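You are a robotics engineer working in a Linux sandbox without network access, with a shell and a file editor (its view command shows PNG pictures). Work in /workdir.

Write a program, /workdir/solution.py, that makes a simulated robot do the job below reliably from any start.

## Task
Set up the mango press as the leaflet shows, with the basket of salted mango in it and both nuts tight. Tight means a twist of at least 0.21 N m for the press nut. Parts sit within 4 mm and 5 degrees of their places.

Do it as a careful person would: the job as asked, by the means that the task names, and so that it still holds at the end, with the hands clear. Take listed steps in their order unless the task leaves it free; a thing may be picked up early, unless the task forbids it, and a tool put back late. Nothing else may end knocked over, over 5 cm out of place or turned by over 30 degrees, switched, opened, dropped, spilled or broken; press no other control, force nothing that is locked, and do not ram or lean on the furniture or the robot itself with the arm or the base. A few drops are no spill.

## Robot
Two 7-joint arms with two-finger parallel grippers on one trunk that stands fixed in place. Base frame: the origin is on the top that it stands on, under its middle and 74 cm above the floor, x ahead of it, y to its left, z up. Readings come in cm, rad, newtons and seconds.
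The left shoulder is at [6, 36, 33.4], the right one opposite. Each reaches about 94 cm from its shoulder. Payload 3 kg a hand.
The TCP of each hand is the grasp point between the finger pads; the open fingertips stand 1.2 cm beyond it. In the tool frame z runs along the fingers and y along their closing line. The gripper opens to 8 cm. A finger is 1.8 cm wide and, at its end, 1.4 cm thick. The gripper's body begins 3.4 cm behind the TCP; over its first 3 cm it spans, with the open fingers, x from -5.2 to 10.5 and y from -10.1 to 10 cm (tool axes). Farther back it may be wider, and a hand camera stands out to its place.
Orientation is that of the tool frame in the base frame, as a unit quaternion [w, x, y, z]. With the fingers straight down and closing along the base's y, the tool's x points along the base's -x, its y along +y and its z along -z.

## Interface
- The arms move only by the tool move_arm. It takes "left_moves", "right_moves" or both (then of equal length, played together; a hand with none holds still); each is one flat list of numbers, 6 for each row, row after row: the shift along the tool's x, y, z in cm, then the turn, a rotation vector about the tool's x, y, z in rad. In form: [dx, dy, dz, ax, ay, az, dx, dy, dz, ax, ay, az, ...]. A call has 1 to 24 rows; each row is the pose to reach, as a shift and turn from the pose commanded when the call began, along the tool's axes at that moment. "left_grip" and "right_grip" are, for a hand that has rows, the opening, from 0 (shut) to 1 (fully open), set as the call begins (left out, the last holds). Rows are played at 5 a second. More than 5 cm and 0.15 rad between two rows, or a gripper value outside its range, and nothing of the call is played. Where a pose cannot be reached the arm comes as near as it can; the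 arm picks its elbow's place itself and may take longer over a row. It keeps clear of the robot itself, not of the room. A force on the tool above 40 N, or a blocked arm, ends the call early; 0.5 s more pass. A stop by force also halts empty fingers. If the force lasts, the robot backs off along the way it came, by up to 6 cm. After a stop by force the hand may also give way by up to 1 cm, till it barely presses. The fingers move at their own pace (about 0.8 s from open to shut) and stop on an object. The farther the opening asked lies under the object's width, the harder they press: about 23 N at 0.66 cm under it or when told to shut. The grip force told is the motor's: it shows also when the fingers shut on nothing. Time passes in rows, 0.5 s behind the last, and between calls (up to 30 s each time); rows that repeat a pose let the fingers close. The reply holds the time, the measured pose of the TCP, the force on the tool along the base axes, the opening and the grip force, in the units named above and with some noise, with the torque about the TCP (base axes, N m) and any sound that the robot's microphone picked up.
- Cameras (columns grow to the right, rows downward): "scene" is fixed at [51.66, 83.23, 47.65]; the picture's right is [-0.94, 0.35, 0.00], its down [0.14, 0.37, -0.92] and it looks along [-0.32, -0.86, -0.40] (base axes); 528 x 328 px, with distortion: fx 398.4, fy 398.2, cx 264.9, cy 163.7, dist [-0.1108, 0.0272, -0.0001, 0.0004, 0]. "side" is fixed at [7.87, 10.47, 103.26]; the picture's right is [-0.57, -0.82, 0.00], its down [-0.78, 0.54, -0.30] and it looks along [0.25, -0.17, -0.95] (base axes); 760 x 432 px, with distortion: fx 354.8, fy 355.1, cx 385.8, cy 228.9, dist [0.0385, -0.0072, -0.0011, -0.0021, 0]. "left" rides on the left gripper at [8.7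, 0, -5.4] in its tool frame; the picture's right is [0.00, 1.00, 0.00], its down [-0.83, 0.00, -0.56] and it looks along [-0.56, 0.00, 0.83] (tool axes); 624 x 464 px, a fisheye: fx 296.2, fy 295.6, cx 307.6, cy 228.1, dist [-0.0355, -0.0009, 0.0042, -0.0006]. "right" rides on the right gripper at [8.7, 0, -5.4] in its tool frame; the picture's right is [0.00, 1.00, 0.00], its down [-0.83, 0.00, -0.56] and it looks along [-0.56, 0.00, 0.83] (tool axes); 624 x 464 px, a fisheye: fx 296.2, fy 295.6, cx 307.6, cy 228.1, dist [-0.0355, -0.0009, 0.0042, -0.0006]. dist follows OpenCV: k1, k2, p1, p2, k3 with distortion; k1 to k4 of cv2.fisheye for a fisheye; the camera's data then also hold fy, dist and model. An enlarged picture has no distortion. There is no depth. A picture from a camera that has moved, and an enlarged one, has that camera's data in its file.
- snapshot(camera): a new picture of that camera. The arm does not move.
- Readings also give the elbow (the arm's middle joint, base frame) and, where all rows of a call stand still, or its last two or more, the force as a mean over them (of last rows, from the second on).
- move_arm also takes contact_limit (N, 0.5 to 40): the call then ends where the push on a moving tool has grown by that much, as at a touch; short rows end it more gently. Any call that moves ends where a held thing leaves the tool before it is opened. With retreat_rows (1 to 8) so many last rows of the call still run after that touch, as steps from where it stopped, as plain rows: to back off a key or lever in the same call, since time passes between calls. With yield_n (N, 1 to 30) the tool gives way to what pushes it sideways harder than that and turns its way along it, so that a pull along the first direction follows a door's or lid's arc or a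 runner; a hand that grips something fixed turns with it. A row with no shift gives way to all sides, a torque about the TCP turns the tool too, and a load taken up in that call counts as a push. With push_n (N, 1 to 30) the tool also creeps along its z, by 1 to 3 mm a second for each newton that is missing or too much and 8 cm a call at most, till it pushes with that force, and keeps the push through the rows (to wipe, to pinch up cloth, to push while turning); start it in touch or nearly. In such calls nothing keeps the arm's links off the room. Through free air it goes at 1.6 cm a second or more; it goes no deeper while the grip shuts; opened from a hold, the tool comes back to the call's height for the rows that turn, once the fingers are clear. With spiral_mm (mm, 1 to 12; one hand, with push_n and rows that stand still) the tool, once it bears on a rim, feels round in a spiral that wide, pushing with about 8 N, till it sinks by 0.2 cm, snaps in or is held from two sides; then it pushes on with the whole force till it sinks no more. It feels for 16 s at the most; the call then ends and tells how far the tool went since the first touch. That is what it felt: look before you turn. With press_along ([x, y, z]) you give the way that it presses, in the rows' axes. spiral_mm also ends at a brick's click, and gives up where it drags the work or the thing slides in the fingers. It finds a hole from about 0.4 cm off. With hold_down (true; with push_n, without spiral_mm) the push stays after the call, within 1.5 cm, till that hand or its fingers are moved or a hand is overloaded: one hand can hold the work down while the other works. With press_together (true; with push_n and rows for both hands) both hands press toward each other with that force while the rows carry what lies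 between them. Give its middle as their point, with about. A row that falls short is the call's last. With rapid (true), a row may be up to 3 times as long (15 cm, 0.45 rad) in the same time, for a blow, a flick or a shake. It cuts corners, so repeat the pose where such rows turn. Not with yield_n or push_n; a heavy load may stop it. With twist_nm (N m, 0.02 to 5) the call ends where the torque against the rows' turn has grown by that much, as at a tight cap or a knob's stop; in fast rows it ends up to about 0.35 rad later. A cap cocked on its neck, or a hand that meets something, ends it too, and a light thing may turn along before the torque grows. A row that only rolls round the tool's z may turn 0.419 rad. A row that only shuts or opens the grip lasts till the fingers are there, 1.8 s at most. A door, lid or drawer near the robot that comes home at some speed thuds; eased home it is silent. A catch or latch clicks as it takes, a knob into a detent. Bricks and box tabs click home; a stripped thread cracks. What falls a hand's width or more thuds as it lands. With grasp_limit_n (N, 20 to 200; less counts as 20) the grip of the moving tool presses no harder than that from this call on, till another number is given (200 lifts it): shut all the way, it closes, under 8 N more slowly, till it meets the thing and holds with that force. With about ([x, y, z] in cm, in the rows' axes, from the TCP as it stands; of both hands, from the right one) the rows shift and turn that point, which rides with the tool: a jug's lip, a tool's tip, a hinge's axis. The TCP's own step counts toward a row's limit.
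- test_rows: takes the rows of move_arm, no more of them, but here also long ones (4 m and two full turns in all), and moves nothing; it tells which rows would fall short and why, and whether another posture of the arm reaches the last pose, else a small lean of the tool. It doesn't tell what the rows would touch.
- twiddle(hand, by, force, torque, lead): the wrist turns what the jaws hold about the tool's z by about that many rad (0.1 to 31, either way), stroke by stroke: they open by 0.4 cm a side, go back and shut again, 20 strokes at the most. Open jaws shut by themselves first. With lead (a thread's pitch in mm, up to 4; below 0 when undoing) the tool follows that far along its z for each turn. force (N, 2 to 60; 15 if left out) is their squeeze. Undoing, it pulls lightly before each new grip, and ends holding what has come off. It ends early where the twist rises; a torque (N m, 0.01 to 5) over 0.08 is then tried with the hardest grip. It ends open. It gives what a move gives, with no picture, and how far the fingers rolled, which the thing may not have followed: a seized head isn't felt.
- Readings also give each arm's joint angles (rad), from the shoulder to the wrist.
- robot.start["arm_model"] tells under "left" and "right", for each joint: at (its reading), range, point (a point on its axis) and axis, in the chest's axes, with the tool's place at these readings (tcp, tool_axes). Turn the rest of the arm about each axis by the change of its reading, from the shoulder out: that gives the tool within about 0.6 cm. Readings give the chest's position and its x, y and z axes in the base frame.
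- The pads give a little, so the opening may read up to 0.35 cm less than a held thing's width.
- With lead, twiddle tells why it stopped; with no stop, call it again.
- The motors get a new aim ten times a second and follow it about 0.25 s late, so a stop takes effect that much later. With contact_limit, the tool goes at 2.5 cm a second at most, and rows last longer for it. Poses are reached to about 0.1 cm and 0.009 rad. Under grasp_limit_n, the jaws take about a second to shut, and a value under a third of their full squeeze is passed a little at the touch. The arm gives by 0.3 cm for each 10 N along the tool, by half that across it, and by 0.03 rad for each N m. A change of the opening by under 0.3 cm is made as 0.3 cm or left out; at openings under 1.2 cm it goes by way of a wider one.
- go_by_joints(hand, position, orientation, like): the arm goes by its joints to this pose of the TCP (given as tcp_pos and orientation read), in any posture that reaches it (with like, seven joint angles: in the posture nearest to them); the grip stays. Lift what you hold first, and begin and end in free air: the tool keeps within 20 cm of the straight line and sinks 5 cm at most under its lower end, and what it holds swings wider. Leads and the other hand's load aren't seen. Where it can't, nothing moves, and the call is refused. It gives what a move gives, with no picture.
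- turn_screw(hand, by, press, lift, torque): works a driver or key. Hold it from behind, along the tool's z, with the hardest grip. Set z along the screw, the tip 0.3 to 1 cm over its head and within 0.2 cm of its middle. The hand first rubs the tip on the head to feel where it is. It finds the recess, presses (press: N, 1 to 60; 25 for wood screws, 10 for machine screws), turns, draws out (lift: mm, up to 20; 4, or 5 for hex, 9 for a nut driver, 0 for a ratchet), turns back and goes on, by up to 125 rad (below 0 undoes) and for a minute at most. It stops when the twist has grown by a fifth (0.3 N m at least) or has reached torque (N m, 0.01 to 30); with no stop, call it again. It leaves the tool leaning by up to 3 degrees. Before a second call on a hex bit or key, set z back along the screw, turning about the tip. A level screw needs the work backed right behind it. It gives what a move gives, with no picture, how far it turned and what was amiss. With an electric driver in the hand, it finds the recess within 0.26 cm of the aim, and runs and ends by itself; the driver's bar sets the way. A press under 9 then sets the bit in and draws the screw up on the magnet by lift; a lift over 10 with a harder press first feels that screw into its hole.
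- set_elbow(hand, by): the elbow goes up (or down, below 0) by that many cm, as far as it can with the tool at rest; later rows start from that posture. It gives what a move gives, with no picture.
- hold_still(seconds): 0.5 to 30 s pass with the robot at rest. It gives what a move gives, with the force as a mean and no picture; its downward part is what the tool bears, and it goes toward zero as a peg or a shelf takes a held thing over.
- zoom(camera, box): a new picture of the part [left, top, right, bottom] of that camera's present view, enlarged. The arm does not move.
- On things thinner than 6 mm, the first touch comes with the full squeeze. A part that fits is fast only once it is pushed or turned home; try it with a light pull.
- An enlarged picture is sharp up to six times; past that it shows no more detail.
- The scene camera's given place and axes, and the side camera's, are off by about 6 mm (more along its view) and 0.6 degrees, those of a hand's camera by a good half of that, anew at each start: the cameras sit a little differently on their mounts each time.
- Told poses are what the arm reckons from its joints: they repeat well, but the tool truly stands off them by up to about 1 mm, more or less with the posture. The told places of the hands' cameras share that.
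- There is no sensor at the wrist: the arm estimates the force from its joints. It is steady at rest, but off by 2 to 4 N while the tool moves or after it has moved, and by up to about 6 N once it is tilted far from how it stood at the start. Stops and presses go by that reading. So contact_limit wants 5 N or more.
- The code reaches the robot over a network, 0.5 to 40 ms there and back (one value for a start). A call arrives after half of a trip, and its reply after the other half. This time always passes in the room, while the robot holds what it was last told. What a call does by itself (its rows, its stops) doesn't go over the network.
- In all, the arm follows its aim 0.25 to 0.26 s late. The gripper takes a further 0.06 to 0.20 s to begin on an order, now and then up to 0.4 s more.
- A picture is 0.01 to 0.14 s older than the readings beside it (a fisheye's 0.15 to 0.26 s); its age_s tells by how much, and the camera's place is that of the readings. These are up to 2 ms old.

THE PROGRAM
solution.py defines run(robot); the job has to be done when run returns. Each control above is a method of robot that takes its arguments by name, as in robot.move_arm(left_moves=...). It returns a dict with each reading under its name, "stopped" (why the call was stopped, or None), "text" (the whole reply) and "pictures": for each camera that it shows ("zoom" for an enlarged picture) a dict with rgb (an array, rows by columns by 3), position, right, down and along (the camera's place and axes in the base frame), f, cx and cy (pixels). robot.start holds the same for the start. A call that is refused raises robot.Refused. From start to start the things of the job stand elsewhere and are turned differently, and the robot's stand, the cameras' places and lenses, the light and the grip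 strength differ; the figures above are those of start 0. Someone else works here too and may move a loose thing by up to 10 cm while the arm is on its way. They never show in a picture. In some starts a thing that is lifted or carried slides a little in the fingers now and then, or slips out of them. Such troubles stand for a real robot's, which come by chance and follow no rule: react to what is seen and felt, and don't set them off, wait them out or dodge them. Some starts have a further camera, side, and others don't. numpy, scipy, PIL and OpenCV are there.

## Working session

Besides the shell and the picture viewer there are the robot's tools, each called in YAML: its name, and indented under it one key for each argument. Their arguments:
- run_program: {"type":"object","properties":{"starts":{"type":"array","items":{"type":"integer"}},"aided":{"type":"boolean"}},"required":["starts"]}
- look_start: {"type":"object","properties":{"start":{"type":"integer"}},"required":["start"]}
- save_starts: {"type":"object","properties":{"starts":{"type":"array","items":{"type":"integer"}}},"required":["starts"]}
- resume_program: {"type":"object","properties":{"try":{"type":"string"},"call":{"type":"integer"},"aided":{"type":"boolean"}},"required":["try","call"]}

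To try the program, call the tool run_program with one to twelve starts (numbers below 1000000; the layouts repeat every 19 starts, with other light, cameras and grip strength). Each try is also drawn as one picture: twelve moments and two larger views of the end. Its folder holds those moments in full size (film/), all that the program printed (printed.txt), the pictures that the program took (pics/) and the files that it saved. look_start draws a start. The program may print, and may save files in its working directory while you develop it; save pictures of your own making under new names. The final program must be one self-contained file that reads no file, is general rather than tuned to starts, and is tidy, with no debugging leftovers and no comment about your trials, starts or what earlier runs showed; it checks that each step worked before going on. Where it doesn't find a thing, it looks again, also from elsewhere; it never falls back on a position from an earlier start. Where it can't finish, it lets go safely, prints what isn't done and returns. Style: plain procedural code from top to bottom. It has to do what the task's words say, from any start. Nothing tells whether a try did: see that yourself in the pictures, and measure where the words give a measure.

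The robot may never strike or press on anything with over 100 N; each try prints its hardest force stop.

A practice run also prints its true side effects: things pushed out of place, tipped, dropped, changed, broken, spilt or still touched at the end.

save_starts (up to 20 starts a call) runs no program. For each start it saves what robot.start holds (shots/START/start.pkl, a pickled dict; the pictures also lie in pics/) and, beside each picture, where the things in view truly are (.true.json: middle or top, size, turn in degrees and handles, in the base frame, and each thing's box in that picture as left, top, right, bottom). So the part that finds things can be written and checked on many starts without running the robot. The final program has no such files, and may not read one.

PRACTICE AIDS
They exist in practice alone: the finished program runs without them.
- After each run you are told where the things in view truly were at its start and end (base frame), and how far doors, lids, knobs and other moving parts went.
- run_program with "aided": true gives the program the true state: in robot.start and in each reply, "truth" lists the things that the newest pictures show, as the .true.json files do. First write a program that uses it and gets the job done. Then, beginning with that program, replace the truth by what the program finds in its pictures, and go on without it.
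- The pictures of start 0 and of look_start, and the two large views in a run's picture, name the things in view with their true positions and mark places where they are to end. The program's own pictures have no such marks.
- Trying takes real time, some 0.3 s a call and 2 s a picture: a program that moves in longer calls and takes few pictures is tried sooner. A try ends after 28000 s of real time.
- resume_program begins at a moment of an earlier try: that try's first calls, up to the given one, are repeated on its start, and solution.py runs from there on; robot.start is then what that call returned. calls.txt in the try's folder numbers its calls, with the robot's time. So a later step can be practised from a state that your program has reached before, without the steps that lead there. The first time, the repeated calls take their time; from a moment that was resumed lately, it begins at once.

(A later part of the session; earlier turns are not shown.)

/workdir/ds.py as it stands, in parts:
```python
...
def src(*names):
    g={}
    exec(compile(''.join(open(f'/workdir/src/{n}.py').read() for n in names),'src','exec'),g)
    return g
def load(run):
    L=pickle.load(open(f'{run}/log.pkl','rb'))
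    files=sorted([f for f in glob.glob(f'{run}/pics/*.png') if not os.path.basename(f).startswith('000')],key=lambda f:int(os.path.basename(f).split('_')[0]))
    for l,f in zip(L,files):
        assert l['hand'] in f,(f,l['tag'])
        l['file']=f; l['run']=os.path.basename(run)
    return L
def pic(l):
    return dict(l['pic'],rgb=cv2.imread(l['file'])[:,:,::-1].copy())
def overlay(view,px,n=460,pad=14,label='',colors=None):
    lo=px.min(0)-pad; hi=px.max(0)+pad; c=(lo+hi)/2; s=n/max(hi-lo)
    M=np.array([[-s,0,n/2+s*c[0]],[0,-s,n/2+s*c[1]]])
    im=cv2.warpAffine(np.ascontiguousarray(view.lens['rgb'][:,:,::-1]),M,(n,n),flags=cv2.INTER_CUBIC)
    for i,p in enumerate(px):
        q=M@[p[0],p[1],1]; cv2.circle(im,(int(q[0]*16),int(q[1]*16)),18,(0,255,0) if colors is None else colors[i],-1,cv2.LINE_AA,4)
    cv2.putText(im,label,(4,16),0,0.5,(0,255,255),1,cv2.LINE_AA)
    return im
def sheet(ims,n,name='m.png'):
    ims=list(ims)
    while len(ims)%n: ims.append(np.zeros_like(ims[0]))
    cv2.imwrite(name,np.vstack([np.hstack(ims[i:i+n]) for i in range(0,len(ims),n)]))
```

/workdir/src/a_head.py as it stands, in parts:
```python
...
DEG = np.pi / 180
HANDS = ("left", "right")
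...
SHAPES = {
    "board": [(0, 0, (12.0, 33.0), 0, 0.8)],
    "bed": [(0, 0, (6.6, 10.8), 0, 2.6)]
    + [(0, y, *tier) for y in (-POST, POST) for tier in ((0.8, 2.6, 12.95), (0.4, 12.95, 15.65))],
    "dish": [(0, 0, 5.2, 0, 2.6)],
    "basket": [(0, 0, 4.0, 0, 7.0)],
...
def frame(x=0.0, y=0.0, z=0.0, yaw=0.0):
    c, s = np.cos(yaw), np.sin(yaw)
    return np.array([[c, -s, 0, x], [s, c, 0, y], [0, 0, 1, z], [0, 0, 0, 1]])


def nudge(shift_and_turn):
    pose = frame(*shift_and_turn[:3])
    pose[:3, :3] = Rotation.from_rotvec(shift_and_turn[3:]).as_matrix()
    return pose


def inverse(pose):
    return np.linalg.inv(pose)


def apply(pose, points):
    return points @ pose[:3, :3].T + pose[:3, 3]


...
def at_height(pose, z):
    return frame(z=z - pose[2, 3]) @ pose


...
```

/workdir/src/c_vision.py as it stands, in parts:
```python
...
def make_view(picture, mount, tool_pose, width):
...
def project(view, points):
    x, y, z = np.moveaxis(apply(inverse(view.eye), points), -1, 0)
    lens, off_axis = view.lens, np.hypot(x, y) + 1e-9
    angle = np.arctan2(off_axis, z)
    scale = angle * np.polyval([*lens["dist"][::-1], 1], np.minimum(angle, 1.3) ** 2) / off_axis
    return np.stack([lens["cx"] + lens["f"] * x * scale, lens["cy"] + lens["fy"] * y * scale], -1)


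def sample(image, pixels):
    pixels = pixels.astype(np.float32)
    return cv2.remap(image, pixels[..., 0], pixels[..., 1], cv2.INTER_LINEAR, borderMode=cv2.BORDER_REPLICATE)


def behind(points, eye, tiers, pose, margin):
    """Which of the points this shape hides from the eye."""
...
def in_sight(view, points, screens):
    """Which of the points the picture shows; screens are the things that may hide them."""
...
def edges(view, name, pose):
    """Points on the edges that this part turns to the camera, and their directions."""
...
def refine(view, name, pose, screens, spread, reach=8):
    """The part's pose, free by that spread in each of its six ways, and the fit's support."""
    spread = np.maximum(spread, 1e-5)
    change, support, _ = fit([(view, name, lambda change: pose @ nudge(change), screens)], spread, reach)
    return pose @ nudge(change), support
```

View /workdir/start0/pics/000_scene.png

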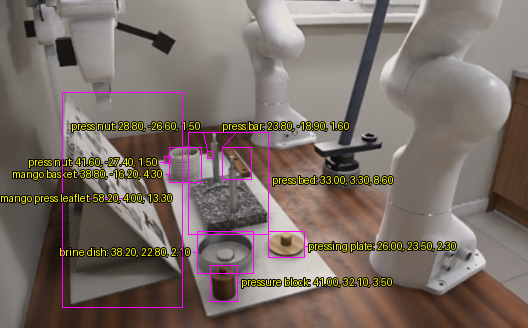

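```bash
cd /workdir && cat > t_show.py <<'E'
from ds import *
ims=[]
for r in ['013_start1','017_start4','017_start9']:
    L=load('runs/'+r)
    print(r,[l['tag'] for l in L])
    for l in L:
        if l['tag']=='survey': ims.append(cv2.imread(l['file']))
sheet(ims,2)
E
python3 t_show.py; cat shots/0/pics/000_scene.true.json | head -c 2500; cat shots/0/pics/000_left.json
```

```text
013_start1 ['survey', 'survey', 'calib', 'calib', 'calib', 'calib', 'calib', 'calib', 'dish_above', 'dish_hover', 'dish_pre', 'dish_lifted', 'dish_over', 'dish_near', 'dish_in', 'dish_set', 'basket_above', 'basket_hover', 'basket_pre', 'basket_lifted', 'basket_over', 'basket_near', 'basket_in', 'basket_set', 'plate_above', 'plate_hover', 'plate_above', 'plate_hover', 'plate_pre', 'plate_lost', 'plate_above', 'plate_hover', 'plate_pre', 'plate_lifted', 'plate_over', 'plate_near', 'plate_in', 'plate_set', 'block_above', 'block_hover', 'block_pre', 'block_lifted', 'block_over', 'block_near', 'block_in', 'block_set']
017_start4 ['survey', 'survey', 'calib', 'calib', 'calib', 'calib', 'calib', 'calib', 'dish_above', 'dish_hover', 'dish_pre', 'dish_lifted', 'dish_over', 'dish_near', 'dish_in', 'dish_set', 'basket_above', 'basket_hover', 'basket_pre', 'basket_lifted', 'basket_over', 'basket_near', 'basket_in', 'basket_set', 'plate_above', 'plate_hover', 'plate_pre', 'plate_lost', 'plate_above', 'plate_hover', 'plate_pre', 'plate_lifted', 'plate_over', 'plate_near', 'plate_in', 'plate_set', 'block_above', 'block_hover', 'block_pre', 'block_lifted', 'block_over', 'block_near', 'block_in', 'block_set', 'bar_above', 'bar_hover', 'bar_pre', 'bar_lifted', 'bar_over', 'bar_near', 'bar_in', 'bar_set', 'nut_above', 'nut_hover', 'nut_pre', 'nut_lifted', 'nut_over', 'nut_near', 'nut_in', 'nut_turned', 'nut_set',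 'nut_above', 'nut_hover', 'nut_pre', 'nut_lifted', 'nut_over', 'nut_near', 'nut_in', 'nut_turned', 'nut_set']
017_start9 ['survey', 'survey', 'calib', 'calib', 'calib', 'calib', 'dish_above', 'dish_hover', 'dish_pre', 'dish_lifted', 'dish_over', 'dish_near', 'dish_in', 'dish_set', 'basket_above', 'basket_hover', 'basket_pre', 'basket_lifted', 'basket_over', 'basket_near', 'basket_in', 'basket_set', 'plate_above', 'plate_hover', 'plate_pre', 'plate_lifted', 'plate_over', 'plate_near', 'plate_in', 'plate_set', 'block_above', 'block_hover', 'block_pre', 'block_lifted', 'block_over', 'block_near', 'block_in', 'block_set', 'bar_above', 'bar_hover', 'bar_pre', 'bar_lifted', 'bar_over', 'bar_near', 'bar_in', 'bar_set', 'nut_above', 'nut_hover', 'nut_pre', 'nut_lifted', 'nut_over', 'nut_near', 'nut_in', 'nut_turned', 'nut_set', 'nut_above', 'nut_hover', 'nut_pre', 'nut_lifted', 'nut_over', 'nut_near', 'nut_in', 'nut_turned', 'nut_set']
{"time_s": 0.0, "things": [{"name": "brine dish", "centre": [38.2, 22.8, 2.1], "size": [10.4, 10.4, 2.6], "yaw": -90.0, "tilt": 0, "foot_top_z": [0.8, 3.4], "box": [197, 231, 253, 273]}, {"name": "mango basket", "centre": [38.8, -16.2, 4.3], "size": [8.0, 8.0, 7.0], "yaw": -90.0, "tilt": 0, "foot_top_z": [0.8, 7.8], "box": [169, 147, 201, 182]}, {"name": "pressing plate", "centre": [26.0, 23.5, 2.3], "size": [7.2, 7.2, 3.0], "yaw": 113.0, "tilt": 0, "foot_top_z": [0.8, 3.8], "box": [268, 231, 304, 257]}, {"name": "pressure block", "centre": [41.0, 32.1, 3.5], "size": [4.0, 4.0, 5.4], "yaw": -174.0, "tilt": 0, "foot_top_z": [0.8, 6.2], "box": [210, 265, 237, 301]}, {"name": "press bar", "centre": [23.8, -18.9, 1.6], "size": [19.6, 2.8, 1.6], "yaw": -90.0, "tilt": 0, "foot_top_z": [0.8, 2.4], "box": [222, 147, 251, 179]}, {"name": "press nut", "centre":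 [28.8, -26.6, 1.5], "size": [3.0, 3.0, 1.4], "yaw": 44.0, "tilt": 0, "foot_top_z": [0.8, 2.2], "box": [207, 151, 212, 158]}, {"name": "press nut", "centre": [41.6, -27.4, 1.5], "size": [3.0, 3.0, 1.4], "yaw": -121.0, "tilt": 0, "foot_top_z": [0.8, 2.2], "box": [164, 156, 170, 163]}, {"name": "mango press leaflet", "centre": [58.2, 4.0, 13.3], "size": [42.0, 19.3, 26.5], "yaw": -86.0, "tilt": 0, "foot_top_z": [0.0, 26.5], "box": [62, 92, 182, 307]}, {"name": "press bed", "centre": [33.0, 3.3, 8.6], "size": [21.6, 13.2, 15.7], "yaw": -90.0, "tilt": 0, "foot_top_z": [0.8, 16.5], "box": [188, 132, 268, 234]}]}{"position": [46.37, 22.73, 39.88], "right": [-0.0005, 1.0, -0.0009], "down": [0.8267, 0.001, 0.5626], "along": [0.5626, -0.0005, -0.8267], "f": 296.2, "cx": 307.6, "cy": 228.1, "fy": 295.6, "dist": [-0.0355, -0.0009, 0.0042, -0.0006], "model": "fisheye", "age_s": 0.249}
```

View /workdir/m.png

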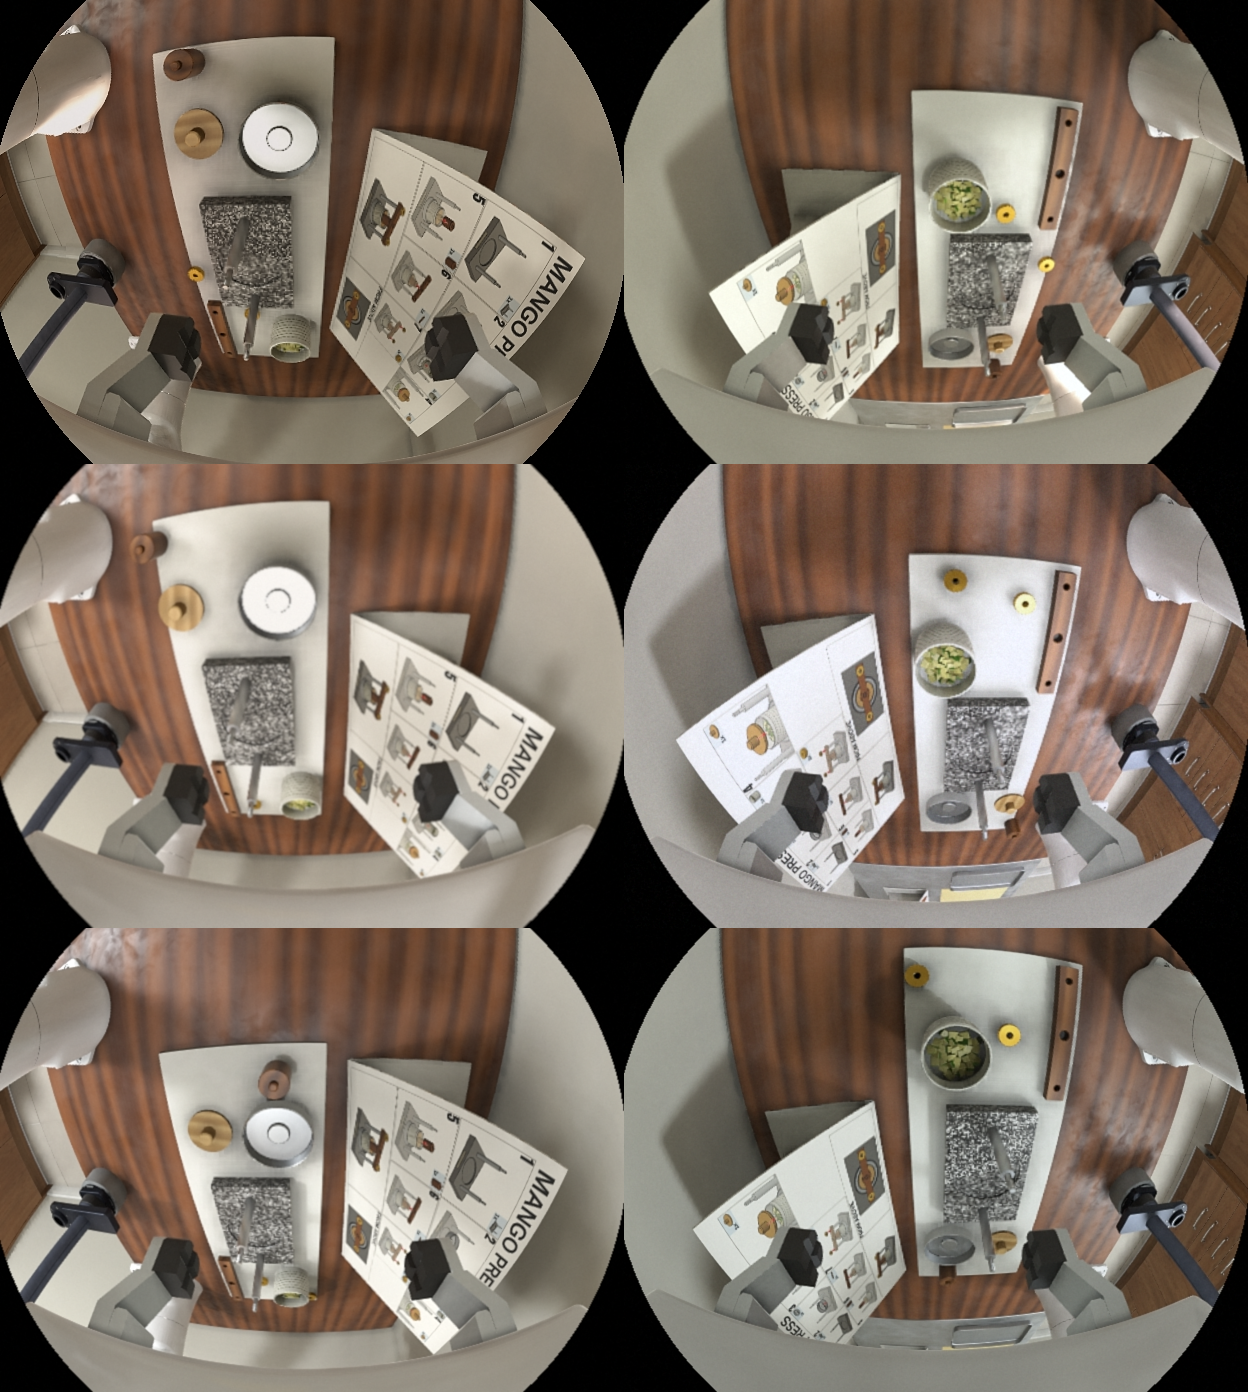

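```bash
cd /workdir && cat > t_show.py <<'E'
from ds import *
import sys
r=sys.argv[1]; tags=sys.argv[2].split(','); n=int(sys.argv[3])
ims=[]
for l in load('runs/'+r):
    if any(l['tag'].endswith(t) for t in tags):
        im=cv2.imread(l['file']); im=cv2.resize(im,None,fx=0.64,fy=0.64,interpolation=cv2.INTER_AREA) if n>3 else im
        cv2.putText(im,l['tag']+' '+l['hand'],(4,16),0,0.5,(0,255,255),1,cv2.LINE_AA); ims.append(im)
sheet(ims,n)
E
python3 t_show.py 017_start9 _above,_hover,_over,_near 4
```

```text
(no output)
```

View /workdir/m.png

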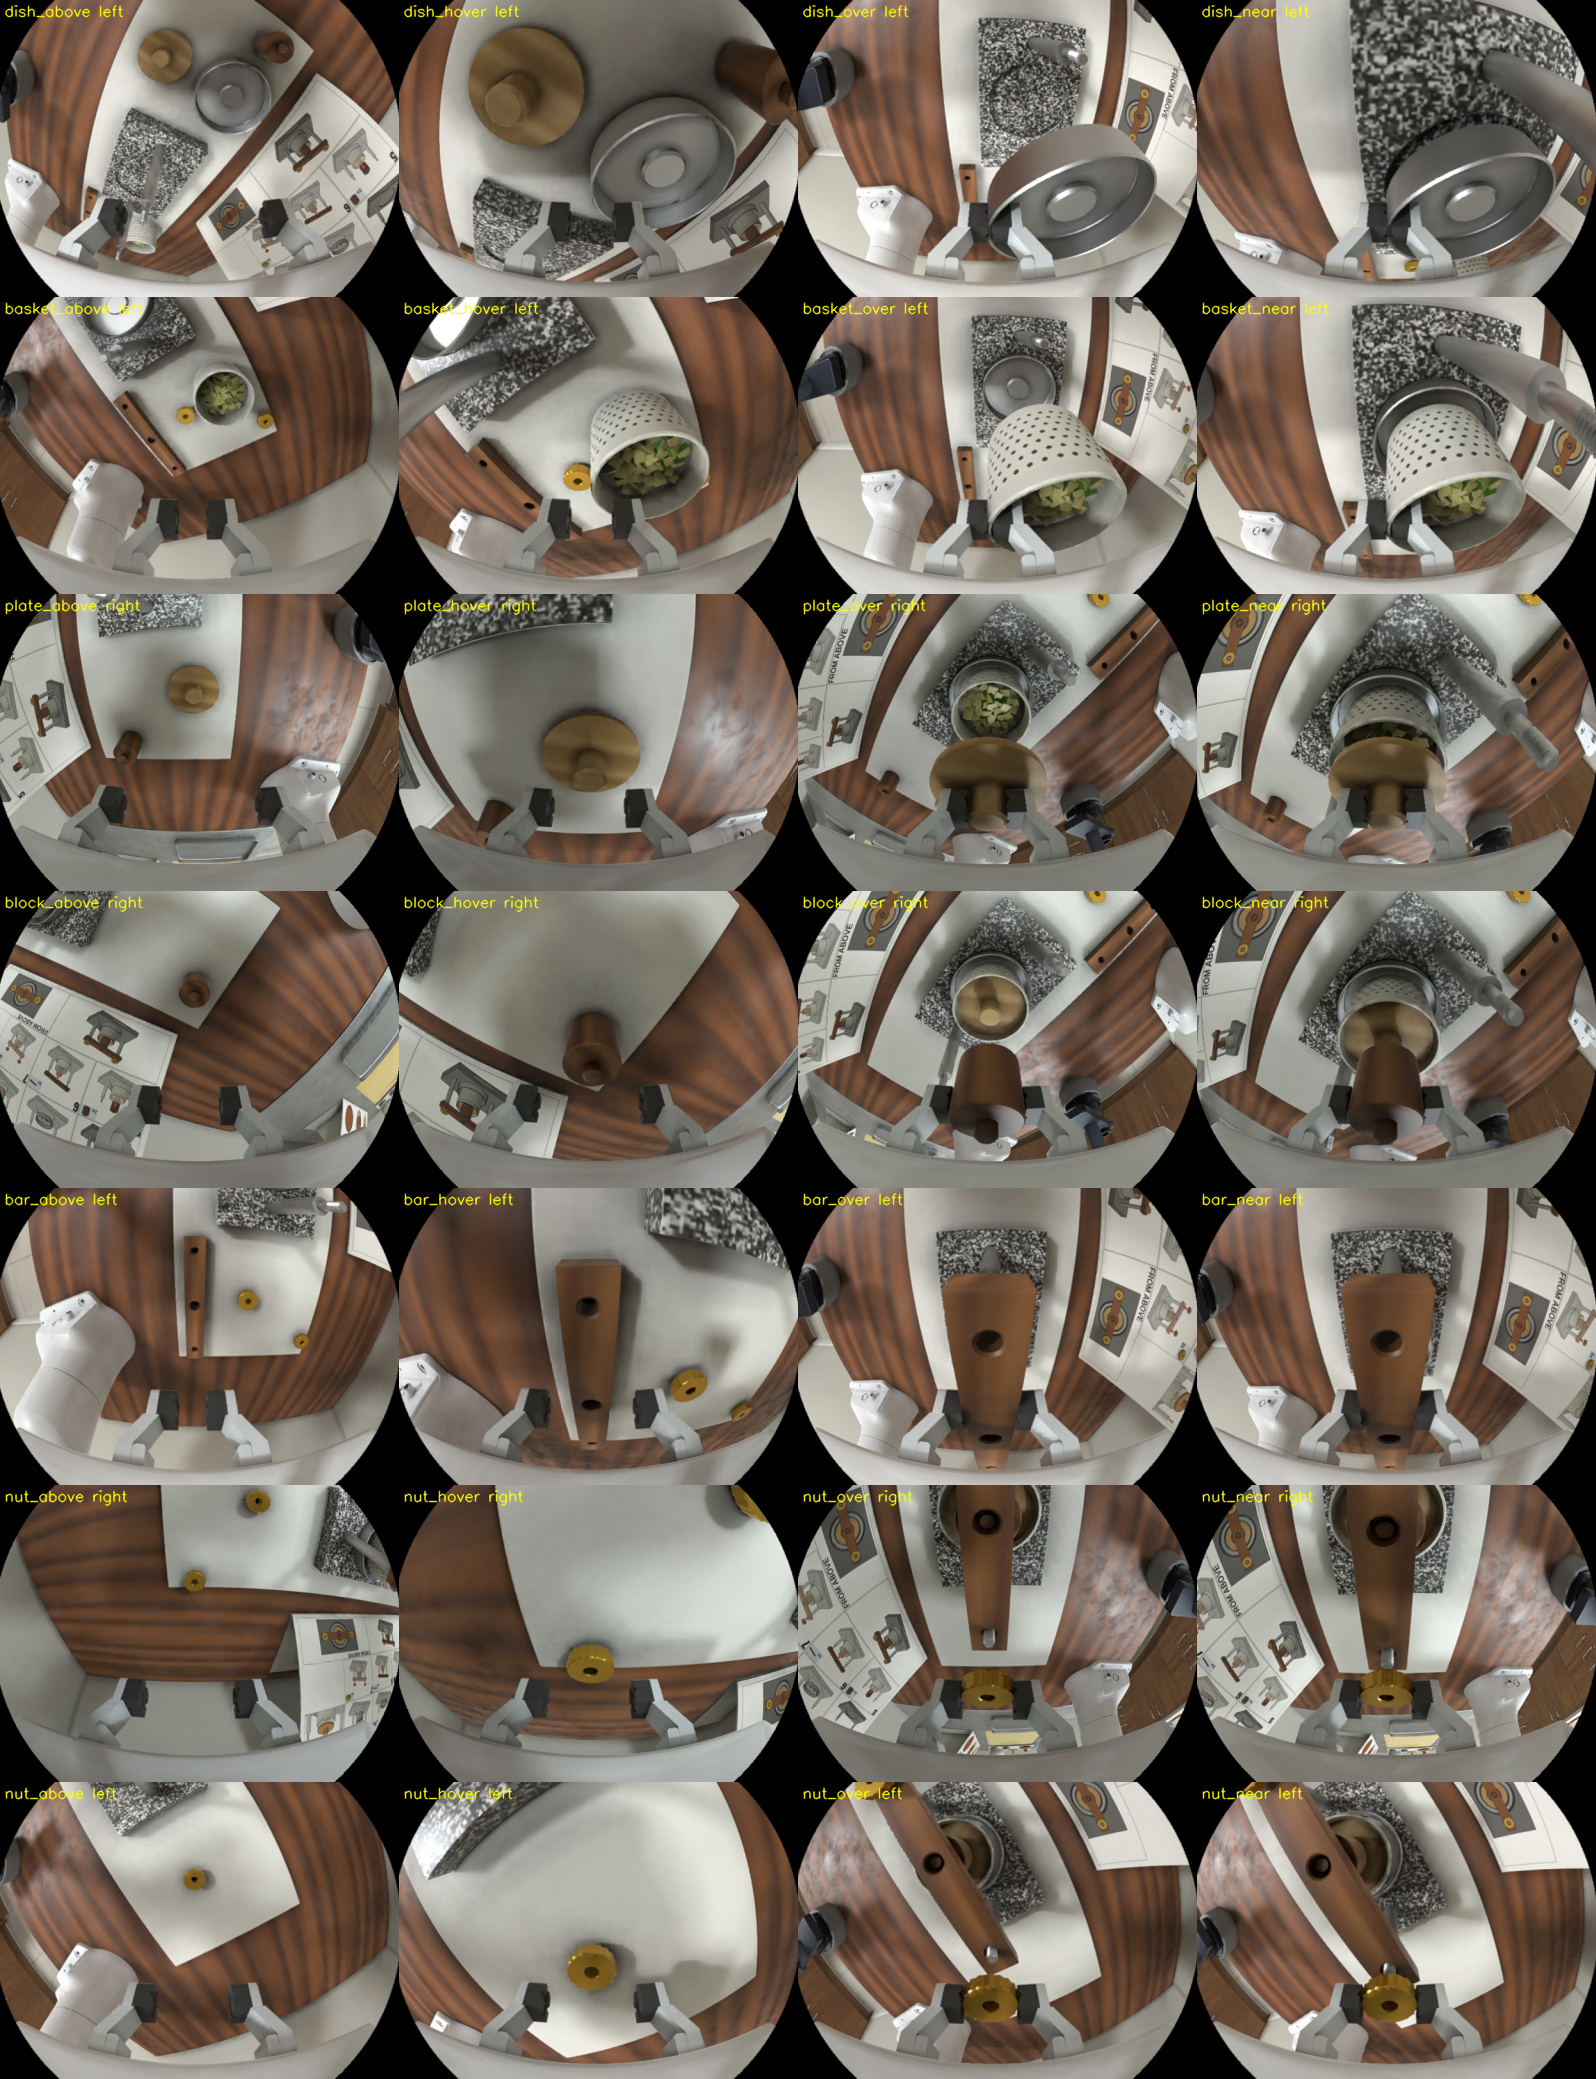

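```bash
cd /workdir && cat > t_cal.py <<'E'
from ds import *
import sys,time
globals().update(src('a_head','b_arm','c_vision'))
np.set_printoptions(precision=3,suppress=True,linewidth=200)
RUNS=['013_start1','017_start4','017_start9','017_start13','017_start17']
def truth(l,name): return [p for n,p,t in l['T'] if n==name]
def calib(views,bed,screens,board=True,parts=()):
    # numbers: mount 6, bed 3, board 3, then 3 per view
    m=12+3*len(views)
    def seen(i,v,base,k):
        return lambda t: v.eye@inverse(nudge(t[:6]))@inverse(v.eye)@frame(*t[12+3*i:15+3*i])@base@frame(t[k],t[k+1],0,t[k+2])
    S=[(v,'bed',seen(i,v,bed,6),screens) for i,v in enumerate(views)]
    if board: S+=[(v,'board',seen(i,v,at_height(bed,0),9),screens+[('bed',bed)]) for i,v in enumerate(views)]
    for j,(n,p) in enumerate(parts):
        S+=[(v,n,seen(i,v,p,m+3*j),[s for s in screens if s[1] is not p]+[('bed',bed)]) for i,v in enumerate(views)]
    return fit(S,[.25,.25,.6]+[.006]*3+[.5,.5,.02]*2+[.02]*3*len(views)+[.3,.3,.02]*len(parts),12,False)
if __name__=='__main__':
  M={}
  for r in RUNS:
    L=load('runs/'+r)
    for h in HANDS:
        S=[l for l in L if l['tag'] in('survey','calib') and l['hand']==h]
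        print(r,h,len(S))
        if len(S)<3: continue
        V=[make_view(pic(l),np.eye(4),l['tool'],l['opening']) for l in S]
        bed=truth(S[0],'bed')[0]; scr=[(n,p) for n,p,t in S[0]['T'] if n!='bed']
        for b,pp in ((False,()),(True,()),(True,scr)):
            t0=time.time(); t,s,n=calib(V,bed,scr,b,pp)
            print('  mount',t[:3],t[3:6]/DEG,'bed',t[6:9],'board',t[9:12],'per view',np.abs(t[12:12+3*len(V)]).max().round(3),round(s,2),n,round(time.time()-t0,1))
        M[r,h]=nudge(t[:6])
  pickle.dump(M,open('mounts.pkl','wb'))
E
python3 t_cal.py
```

```text
013_start1 left 4
  mount [-0.194  0.107  1.065] [-0.054  0.135 -0.393] bed [-0.003  0.048  0.002] board [0. 0. 0.] per view 0.01 0.57 1289 0.1
  mount [-0.176  0.086  1.046] [-0.146  0.053 -0.443] bed [-0.03   0.044  0.002] board [-0.05   0.109  0.001] per view 0.031 0.72 2162 0.2
  mount [-0.174  0.09   1.045] [-0.133  0.045 -0.425] bed [-0.031  0.042  0.002] board [-0.05   0.118  0.001] per view 0.033 0.68 4117 0.7
013_start1 right 4
  mount [-0.137  0.171 -0.098] [ 0.262 -0.17   0.018] bed [0.018 0.029 0.001] board [0. 0. 0.] per view 0.008 0.55 1277 0.1
  mount [-0.101  0.177 -0.155] [ 0.184 -0.244 -0.055] bed [0.023 0.029 0.002] board [0.017 0.062 0.002] per view 0.02 0.7 2201 0.2
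  mount [-0.101  0.18  -0.16 ] [ 0.196 -0.25  -0.055] bed [0.024 0.03  0.002] board [0.018 0.056 0.001] per view 0.019 0.66 4215 0.6
017_start4 left 4
  mount [-0.091  0.324 -0.102] [-0.38   0.12   0.185] bed [ 0.012 -0.009  0.005] board [0. 0. 0.] per view 0.011 0.48 1276 0.1
  mount [-0.101  0.29  -0.119] [-0.489  0.135  0.244] bed [ 0.011 -0.018  0.004] board [-0.017  0.028  0.005] per view 0.034 0.65 2037 0.2
  mount [-0.095  0.297 -0.118] [-0.47   0.12   0.282] bed [ 0.01  -0.018  0.003] board [-0.018  0.04   0.004] per view 0.042 0.59 3939 0.7
017_start4 right 4
  mount [-0.027  0.002  0.117] [ 0.083  0.147 -0.178] bed [ 0.115 -0.025  0.001] board [0. 0. 0.] per view 0.006 0.56 1275 0.1
  mount [-0.009  0.002  0.034] [-0.008  0.1   -0.219] bed [ 0.112 -0.009  0.   ] board [ 0.098 -0.01   0.001] per view 0.013 0.71 2179 0.2
  mount [-0.002 -0.004  0.03 ] [-0.006  0.085 -0.214] bed [ 0.112 -0.005  0.   ] board [ 0.097 -0.016  0.001] per view 0.014 0.67 4006 0.7
017_start9 left 4
  mount [ 0.208 -0.065  0.11 ] [-0.16   0.401 -0.155] bed [-0.053 -0.032 -0.   ] board [0. 0. 0.] per view 0.006 0.54 1286 0.1
  mount [ 0.215 -0.043  0.035] [-0.2    0.401 -0.144] bed [-0.06  -0.043  0.   ] board [-0.073 -0.057  0.   ] per view 0.027 0.7 2195 0.2
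  mount [ 0.215 -0.044  0.032] [-0.2    0.406 -0.14 ] bed [-0.058 -0.041  0.   ] board [-0.07  -0.055  0.   ] per view 0.025 0.64 4016 0.7
017_start9 right 2
017_start13 left 4
  mount [ 0.21  -0.215  0.338] [-0.012 -0.018  0.133] bed [-0.061  0.067  0.002] board [0. 0. 0.] per view 0.017 0.58 1271 0.1
  mount [ 0.229 -0.211  0.262] [-0.109 -0.032  0.134] bed [-0.065  0.05   0.002] board [-0.076  0.068  0.002] per view 0.036 0.73 2235 0.2
  mount [ 0.235 -0.21   0.262] [-0.1   -0.046  0.151] bed [-0.065  0.051  0.002] board [-0.077  0.078  0.001] per view 0.034 0.69 3993 0.7
017_start13 right 1
017_start17 left 4
  mount [-0.282 -0.006 -0.367] [-0.04  -0.167 -0.372] bed [-0.029 -0.028  0.001] board [0. 0. 0.] per view 0.009 0.54 1255 0.1
  mount [-0.265  0.013 -0.456] [-0.1   -0.171 -0.423] bed [-0.034 -0.04   0.002] board [-0.055 -0.013  0.003] per view 0.029 0.7 2193 0.2
  mount [-0.261  0.014 -0.455] [-0.085 -0.181 -0.407] bed [-0.035 -0.04   0.002] board [-0.057 -0.     0.003] per view 0.035 0.65 4052 0.7
017_start17 right 1
```

```bash
cd /workdir && cat > t_ov.py <<'E'
from t_cal import *
M=pickle.load(open('mounts.pkl','rb'))
def V(l): return make_view(pic(l),M[l['run'],l['hand']],l['tool'],l['opening'])
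if __name__=='__main__':
  ims=[]
  for r in sys.argv[1].split(','):
    for l in load('runs/'+r):
        if any(l['tag'].endswith(t) for t in sys.argv[2].split(',')) and (r,l['hand']) in M:
            v=V(l); n=l['name']; c=truth(l,n)
            if not c: continue
            p=min(c,key=lambda p:np.linalg.norm(p[:3,3]-l['tool'][:3,3]))
            scr=[(m,q) for m,q,t in l['T'] if q is not p]
            q,s=refine(v,n,p,scr,[.1,.1,.05,0,0,.02 if n=='bar' else 0])
            print(r,l['tag'],(q-p)[:3,3],round(s,2))
            pts,_=edges(v,n,q); pts=apply(q,pts); pts=pts[in_sight(v,pts,scr)]
            ims.append(overlay(v,project(v,pts),520,label=r+l['tag']))
  sheet(ims,3)
E
python3 t_ov.py 017_start4 _hover
```

```text
017_start4 dish_hover [ 0.101 -0.041 -0.01 ] 0.52
017_start4 basket_hover [ 0.124 -0.069  0.058] 0.54
017_start4 plate_hover [ 0.12  -0.036  0.056] 0.56
017_start4 plate_hover [ 0.138 -0.033  0.048] 0.56
017_start4 block_hover [ 0.103 -0.046 -0.009] 0.57
017_start4 bar_hover [ 0.082  0.015 -0.027] 0.76
017_start4 nut_hover [ 0.074  0.009 -0.028] 0.52
017_start4 nut_hover [ 0.089 -0.075  0.03 ] 0.57
```

View /workdir/m.png

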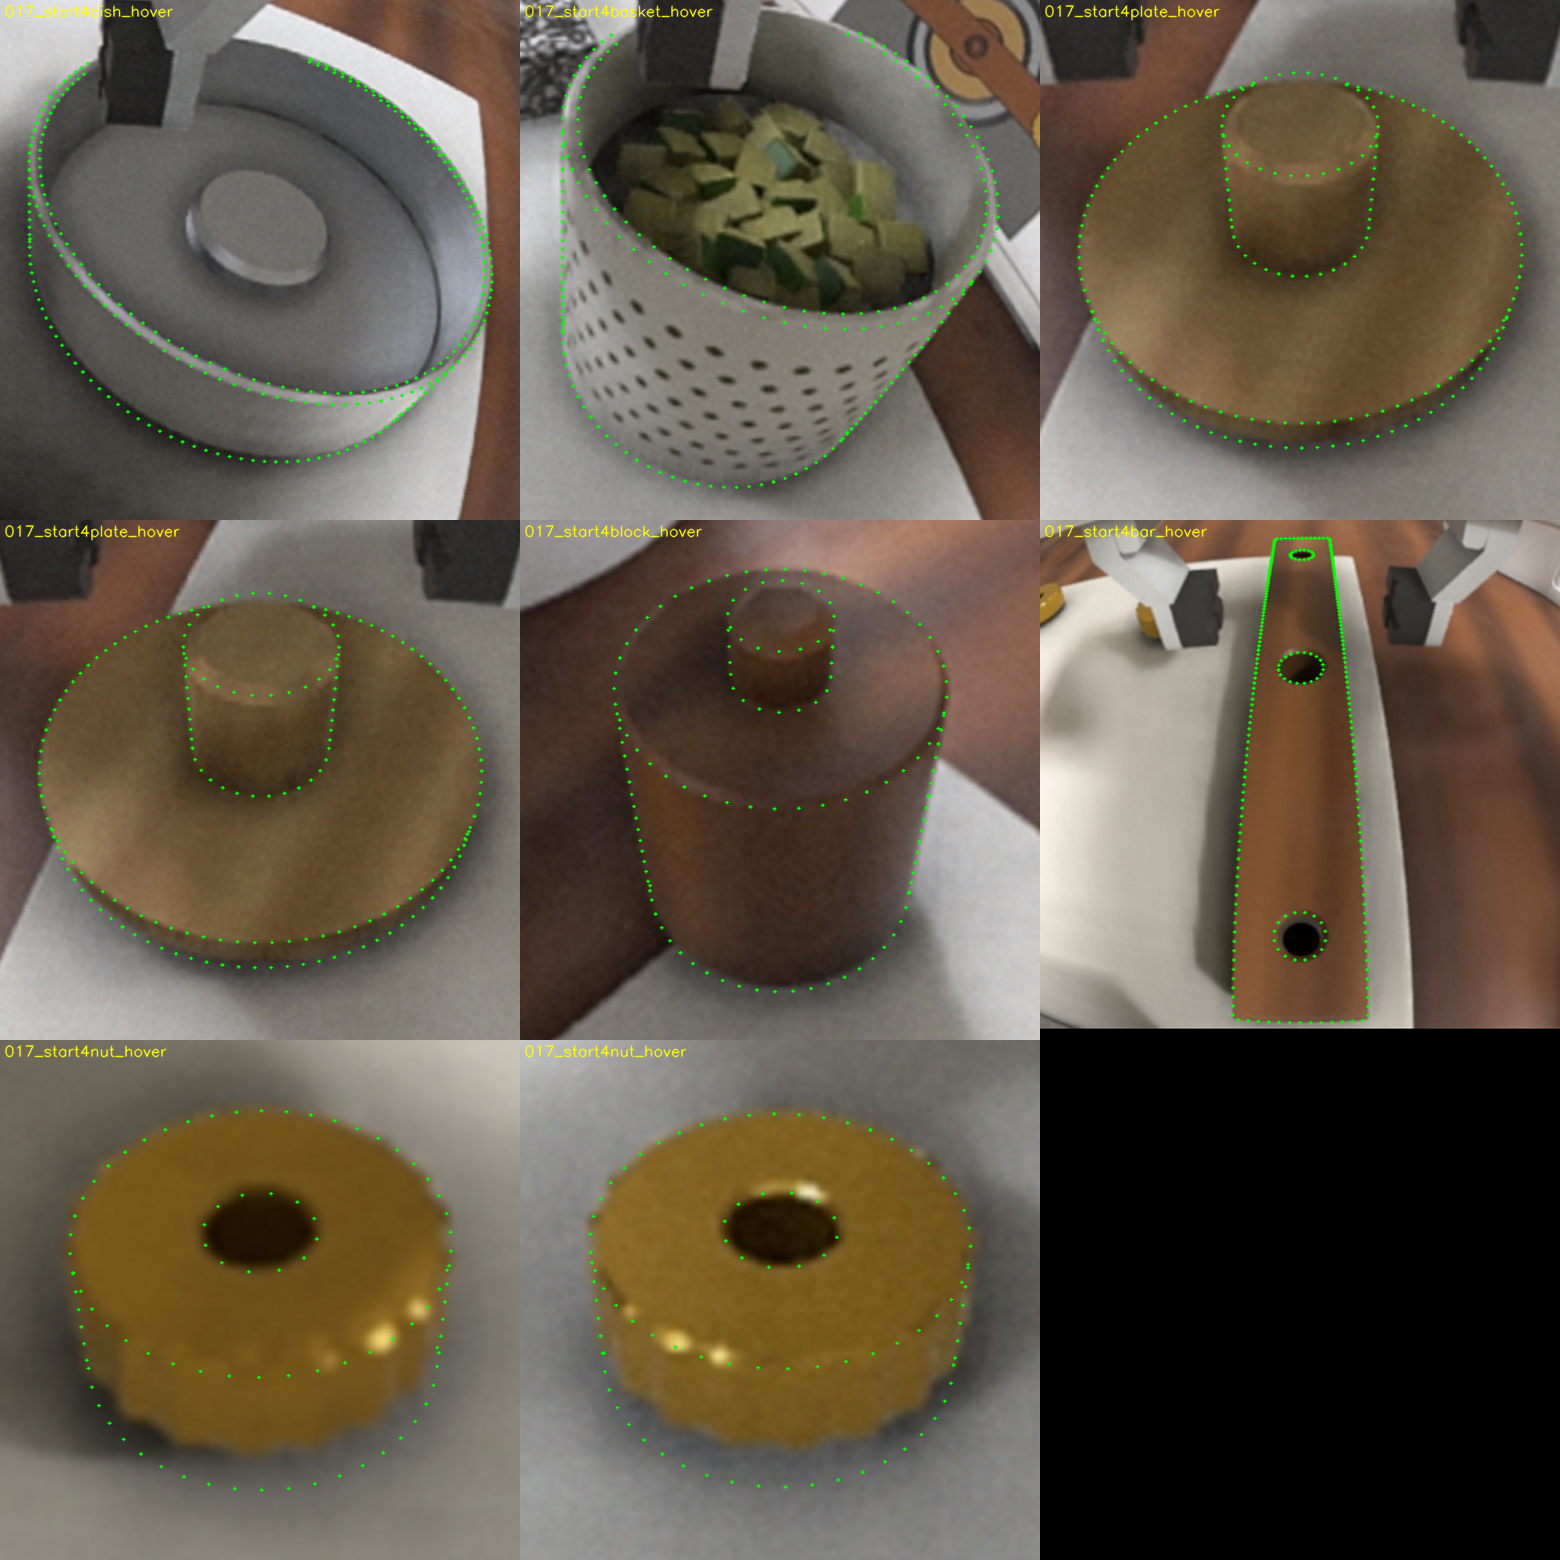

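```bash
cd /workdir && cat > t_prof.py <<'E'
from t_ov import *
def items(name,tags=('_hover','_pre','_lifted','_over','_near','_above')):
  for r in RUNS:
    for l in load('runs/'+r):
        if l.get('name')==name and l['tag'].endswith(tags) and (r,l['hand']) in M:
            c=truth(l,name)
            if not c: continue
            p=min(c,key=lambda p:np.linalg.norm(p[:3,3]-l['tool'][:3,3]))
            yield l,V(l),p,[(m,q) for m,q,t in l['T'] if q is not p]
if __name__=='__main__':
  ims=[]
  for name,R,H in (('nut',1.8,1.7),('block',2.3,5.7),('plate',3.9,3.3),('dish',5.5,2.9),('basket',4.3,7.3)):
    st=max(R,H+.3)/130
    rs=np.arange(0.1,R,st); zs=np.arange(-0.3,H,st)
    acc=np.zeros((len(zs),len(rs))); cnt=acc+1e-6
    ang=np.arange(48)*2*np.pi/48
    for l,v,p,scr in items(name):
        q,s=refine(v,name,p,scr,[.1,.1,.03,0,0,0])
        r_,z_,a_=rs[None,:,None],zs[:,None,None],ang[None,None,:]
        P=np.stack(np.broadcast_arrays(r_*np.cos(a_),r_*np.sin(a_),z_),-1); D=np.stack(np.broadcast_arrays(-np.sin(a_)+0*r_+0*z_,np.cos(a_),0*z_),-1)
        P=apply(q,P.reshape(len(zs),-1,3)); D=D.reshape(len(zs),-1,3)@q[:3,:3].T
        px=project(v,P); al=project(v,P+.01*D)-px; al/=np.linalg.norm(al,axis=-1,keepdims=True); ac=al[...,::-1]*[1,-1]
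        a,b=sample(v.image,px+.5*ac),sample(v.image,px-.5*ac)
        c=np.sqrt(((a-b)**2).mean(-1))/((a+b).mean(-1)/2+25); c=c**2/(c**2+.05**2)
        vis=in_sight(v,P,scr)&~behind(P,v.eye,SHAPES[name],q,-0.3 if name!='nut' else -.45)
        acc+=(c*vis).reshape(len(zs),len(rs),-1).sum(-1); cnt+=vis.reshape(len(zs),len(rs),-1).sum(-1)
    m=acc/(cnt+30); im=cv2.applyColorMap(np.uint8(255*m[::-1]/m.max()),cv2.COLORMAP_INFERNO); k=5
    im=cv2.resize(im,None,fx=k,fy=k,interpolation=cv2.INTER_CUBIC); o=np.zeros((660,660,3),np.uint8); o[:im.shape[0],:im.shape[1]]=im[:660,:660]
    import scipy.ndimage as nd
    pk=(m==nd.maximum_filter(m,7))&(m>0.35*m.max())
    print(name,[(round(rs[j],2).item(),round(zs[i],2).item(),round(m[i,j],2).item()) for i,j in sorted(zip(*np.nonzero(pk)),key=lambda a:-m[a])[:12]])
    for x,y,s_,b,t in SHAPES[name]:
        f=lambda r,z:(int(((r-rs[0])/st+.5)*k),int((len(zs)-(z-zs[0])/st-.5)*k))
        cv2.rectangle(o,f(0,b),f(s_,t),(0,255,0),1)
    cv2.putText(o,name,(4,16),0,0.5,(0,255,255),1,cv2.LINE_AA); ims.append(o)
  sheet(ims,3)
E
python3 t_prof.py
```

```text
nut [(0.42, 1.38, 0.92), (1.45, 1.44, 0.69), (0.1, 1.12, 0.56), (0.19, 1.65, 0.54), (1.48, 0.41, 0.53), (1.07, -0.07, 0.35)]
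block [(2.04, 0.12, 0.63), (0.38, 5.47, 0.61), (0.61, 5.28, 0.55), (1.9, 4.45, 0.55), (0.1, 5.61, 0.55), (0.56, 4.41, 0.53), (0.65, 4.73, 0.39), (2.04, 0.81, 0.37), (0.1, 5.28, 0.29), (2.04, 2.61, 0.27), (0.33, 4.55, 0.27), (1.21, 4.82, 0.26)]
plate [(3.61, 0.81, 0.63), (1.12, 2.85, 0.61), (0.91, 3.03, 0.47), (3.76, 0.51, 0.42), (1.12, 0.84, 0.4), (3.43, -0.15, 0.37), (1.12, 2.49, 0.34), (1.12, 1.17, 0.32), (3.25, 0.18, 0.3), (0.79, 0.81, 0.29), (0.88, 1.98, 0.28), (0.88, 2.19, 0.28)]
dish [(5.01, 2.58, 0.77), (5.22, 0.33, 0.69), (4.92, 2.24, 0.5), (5.39, -0.17, 0.34), (0.1, 2.87, 0.34), (5.22, 2.07, 0.34), (5.39, 1.69, 0.31), (5.26, 1.35, 0.29)]
basket [(3.78, 7.01, 0.72), (4.08, 0.28, 0.49), (4.08, 5.9, 0.44), (4.02, 5.66, 0.44), (4.08, 1.4, 0.43), (0.1, 6.72, 0.41), (4.08, 5.02, 0.4), (4.08, 4.32, 0.4), (4.02, 2.74, 0.4), (4.08, 3.56, 0.39), (4.08, 2.1, 0.39), (3.78, 4.67, 0.35)]
```

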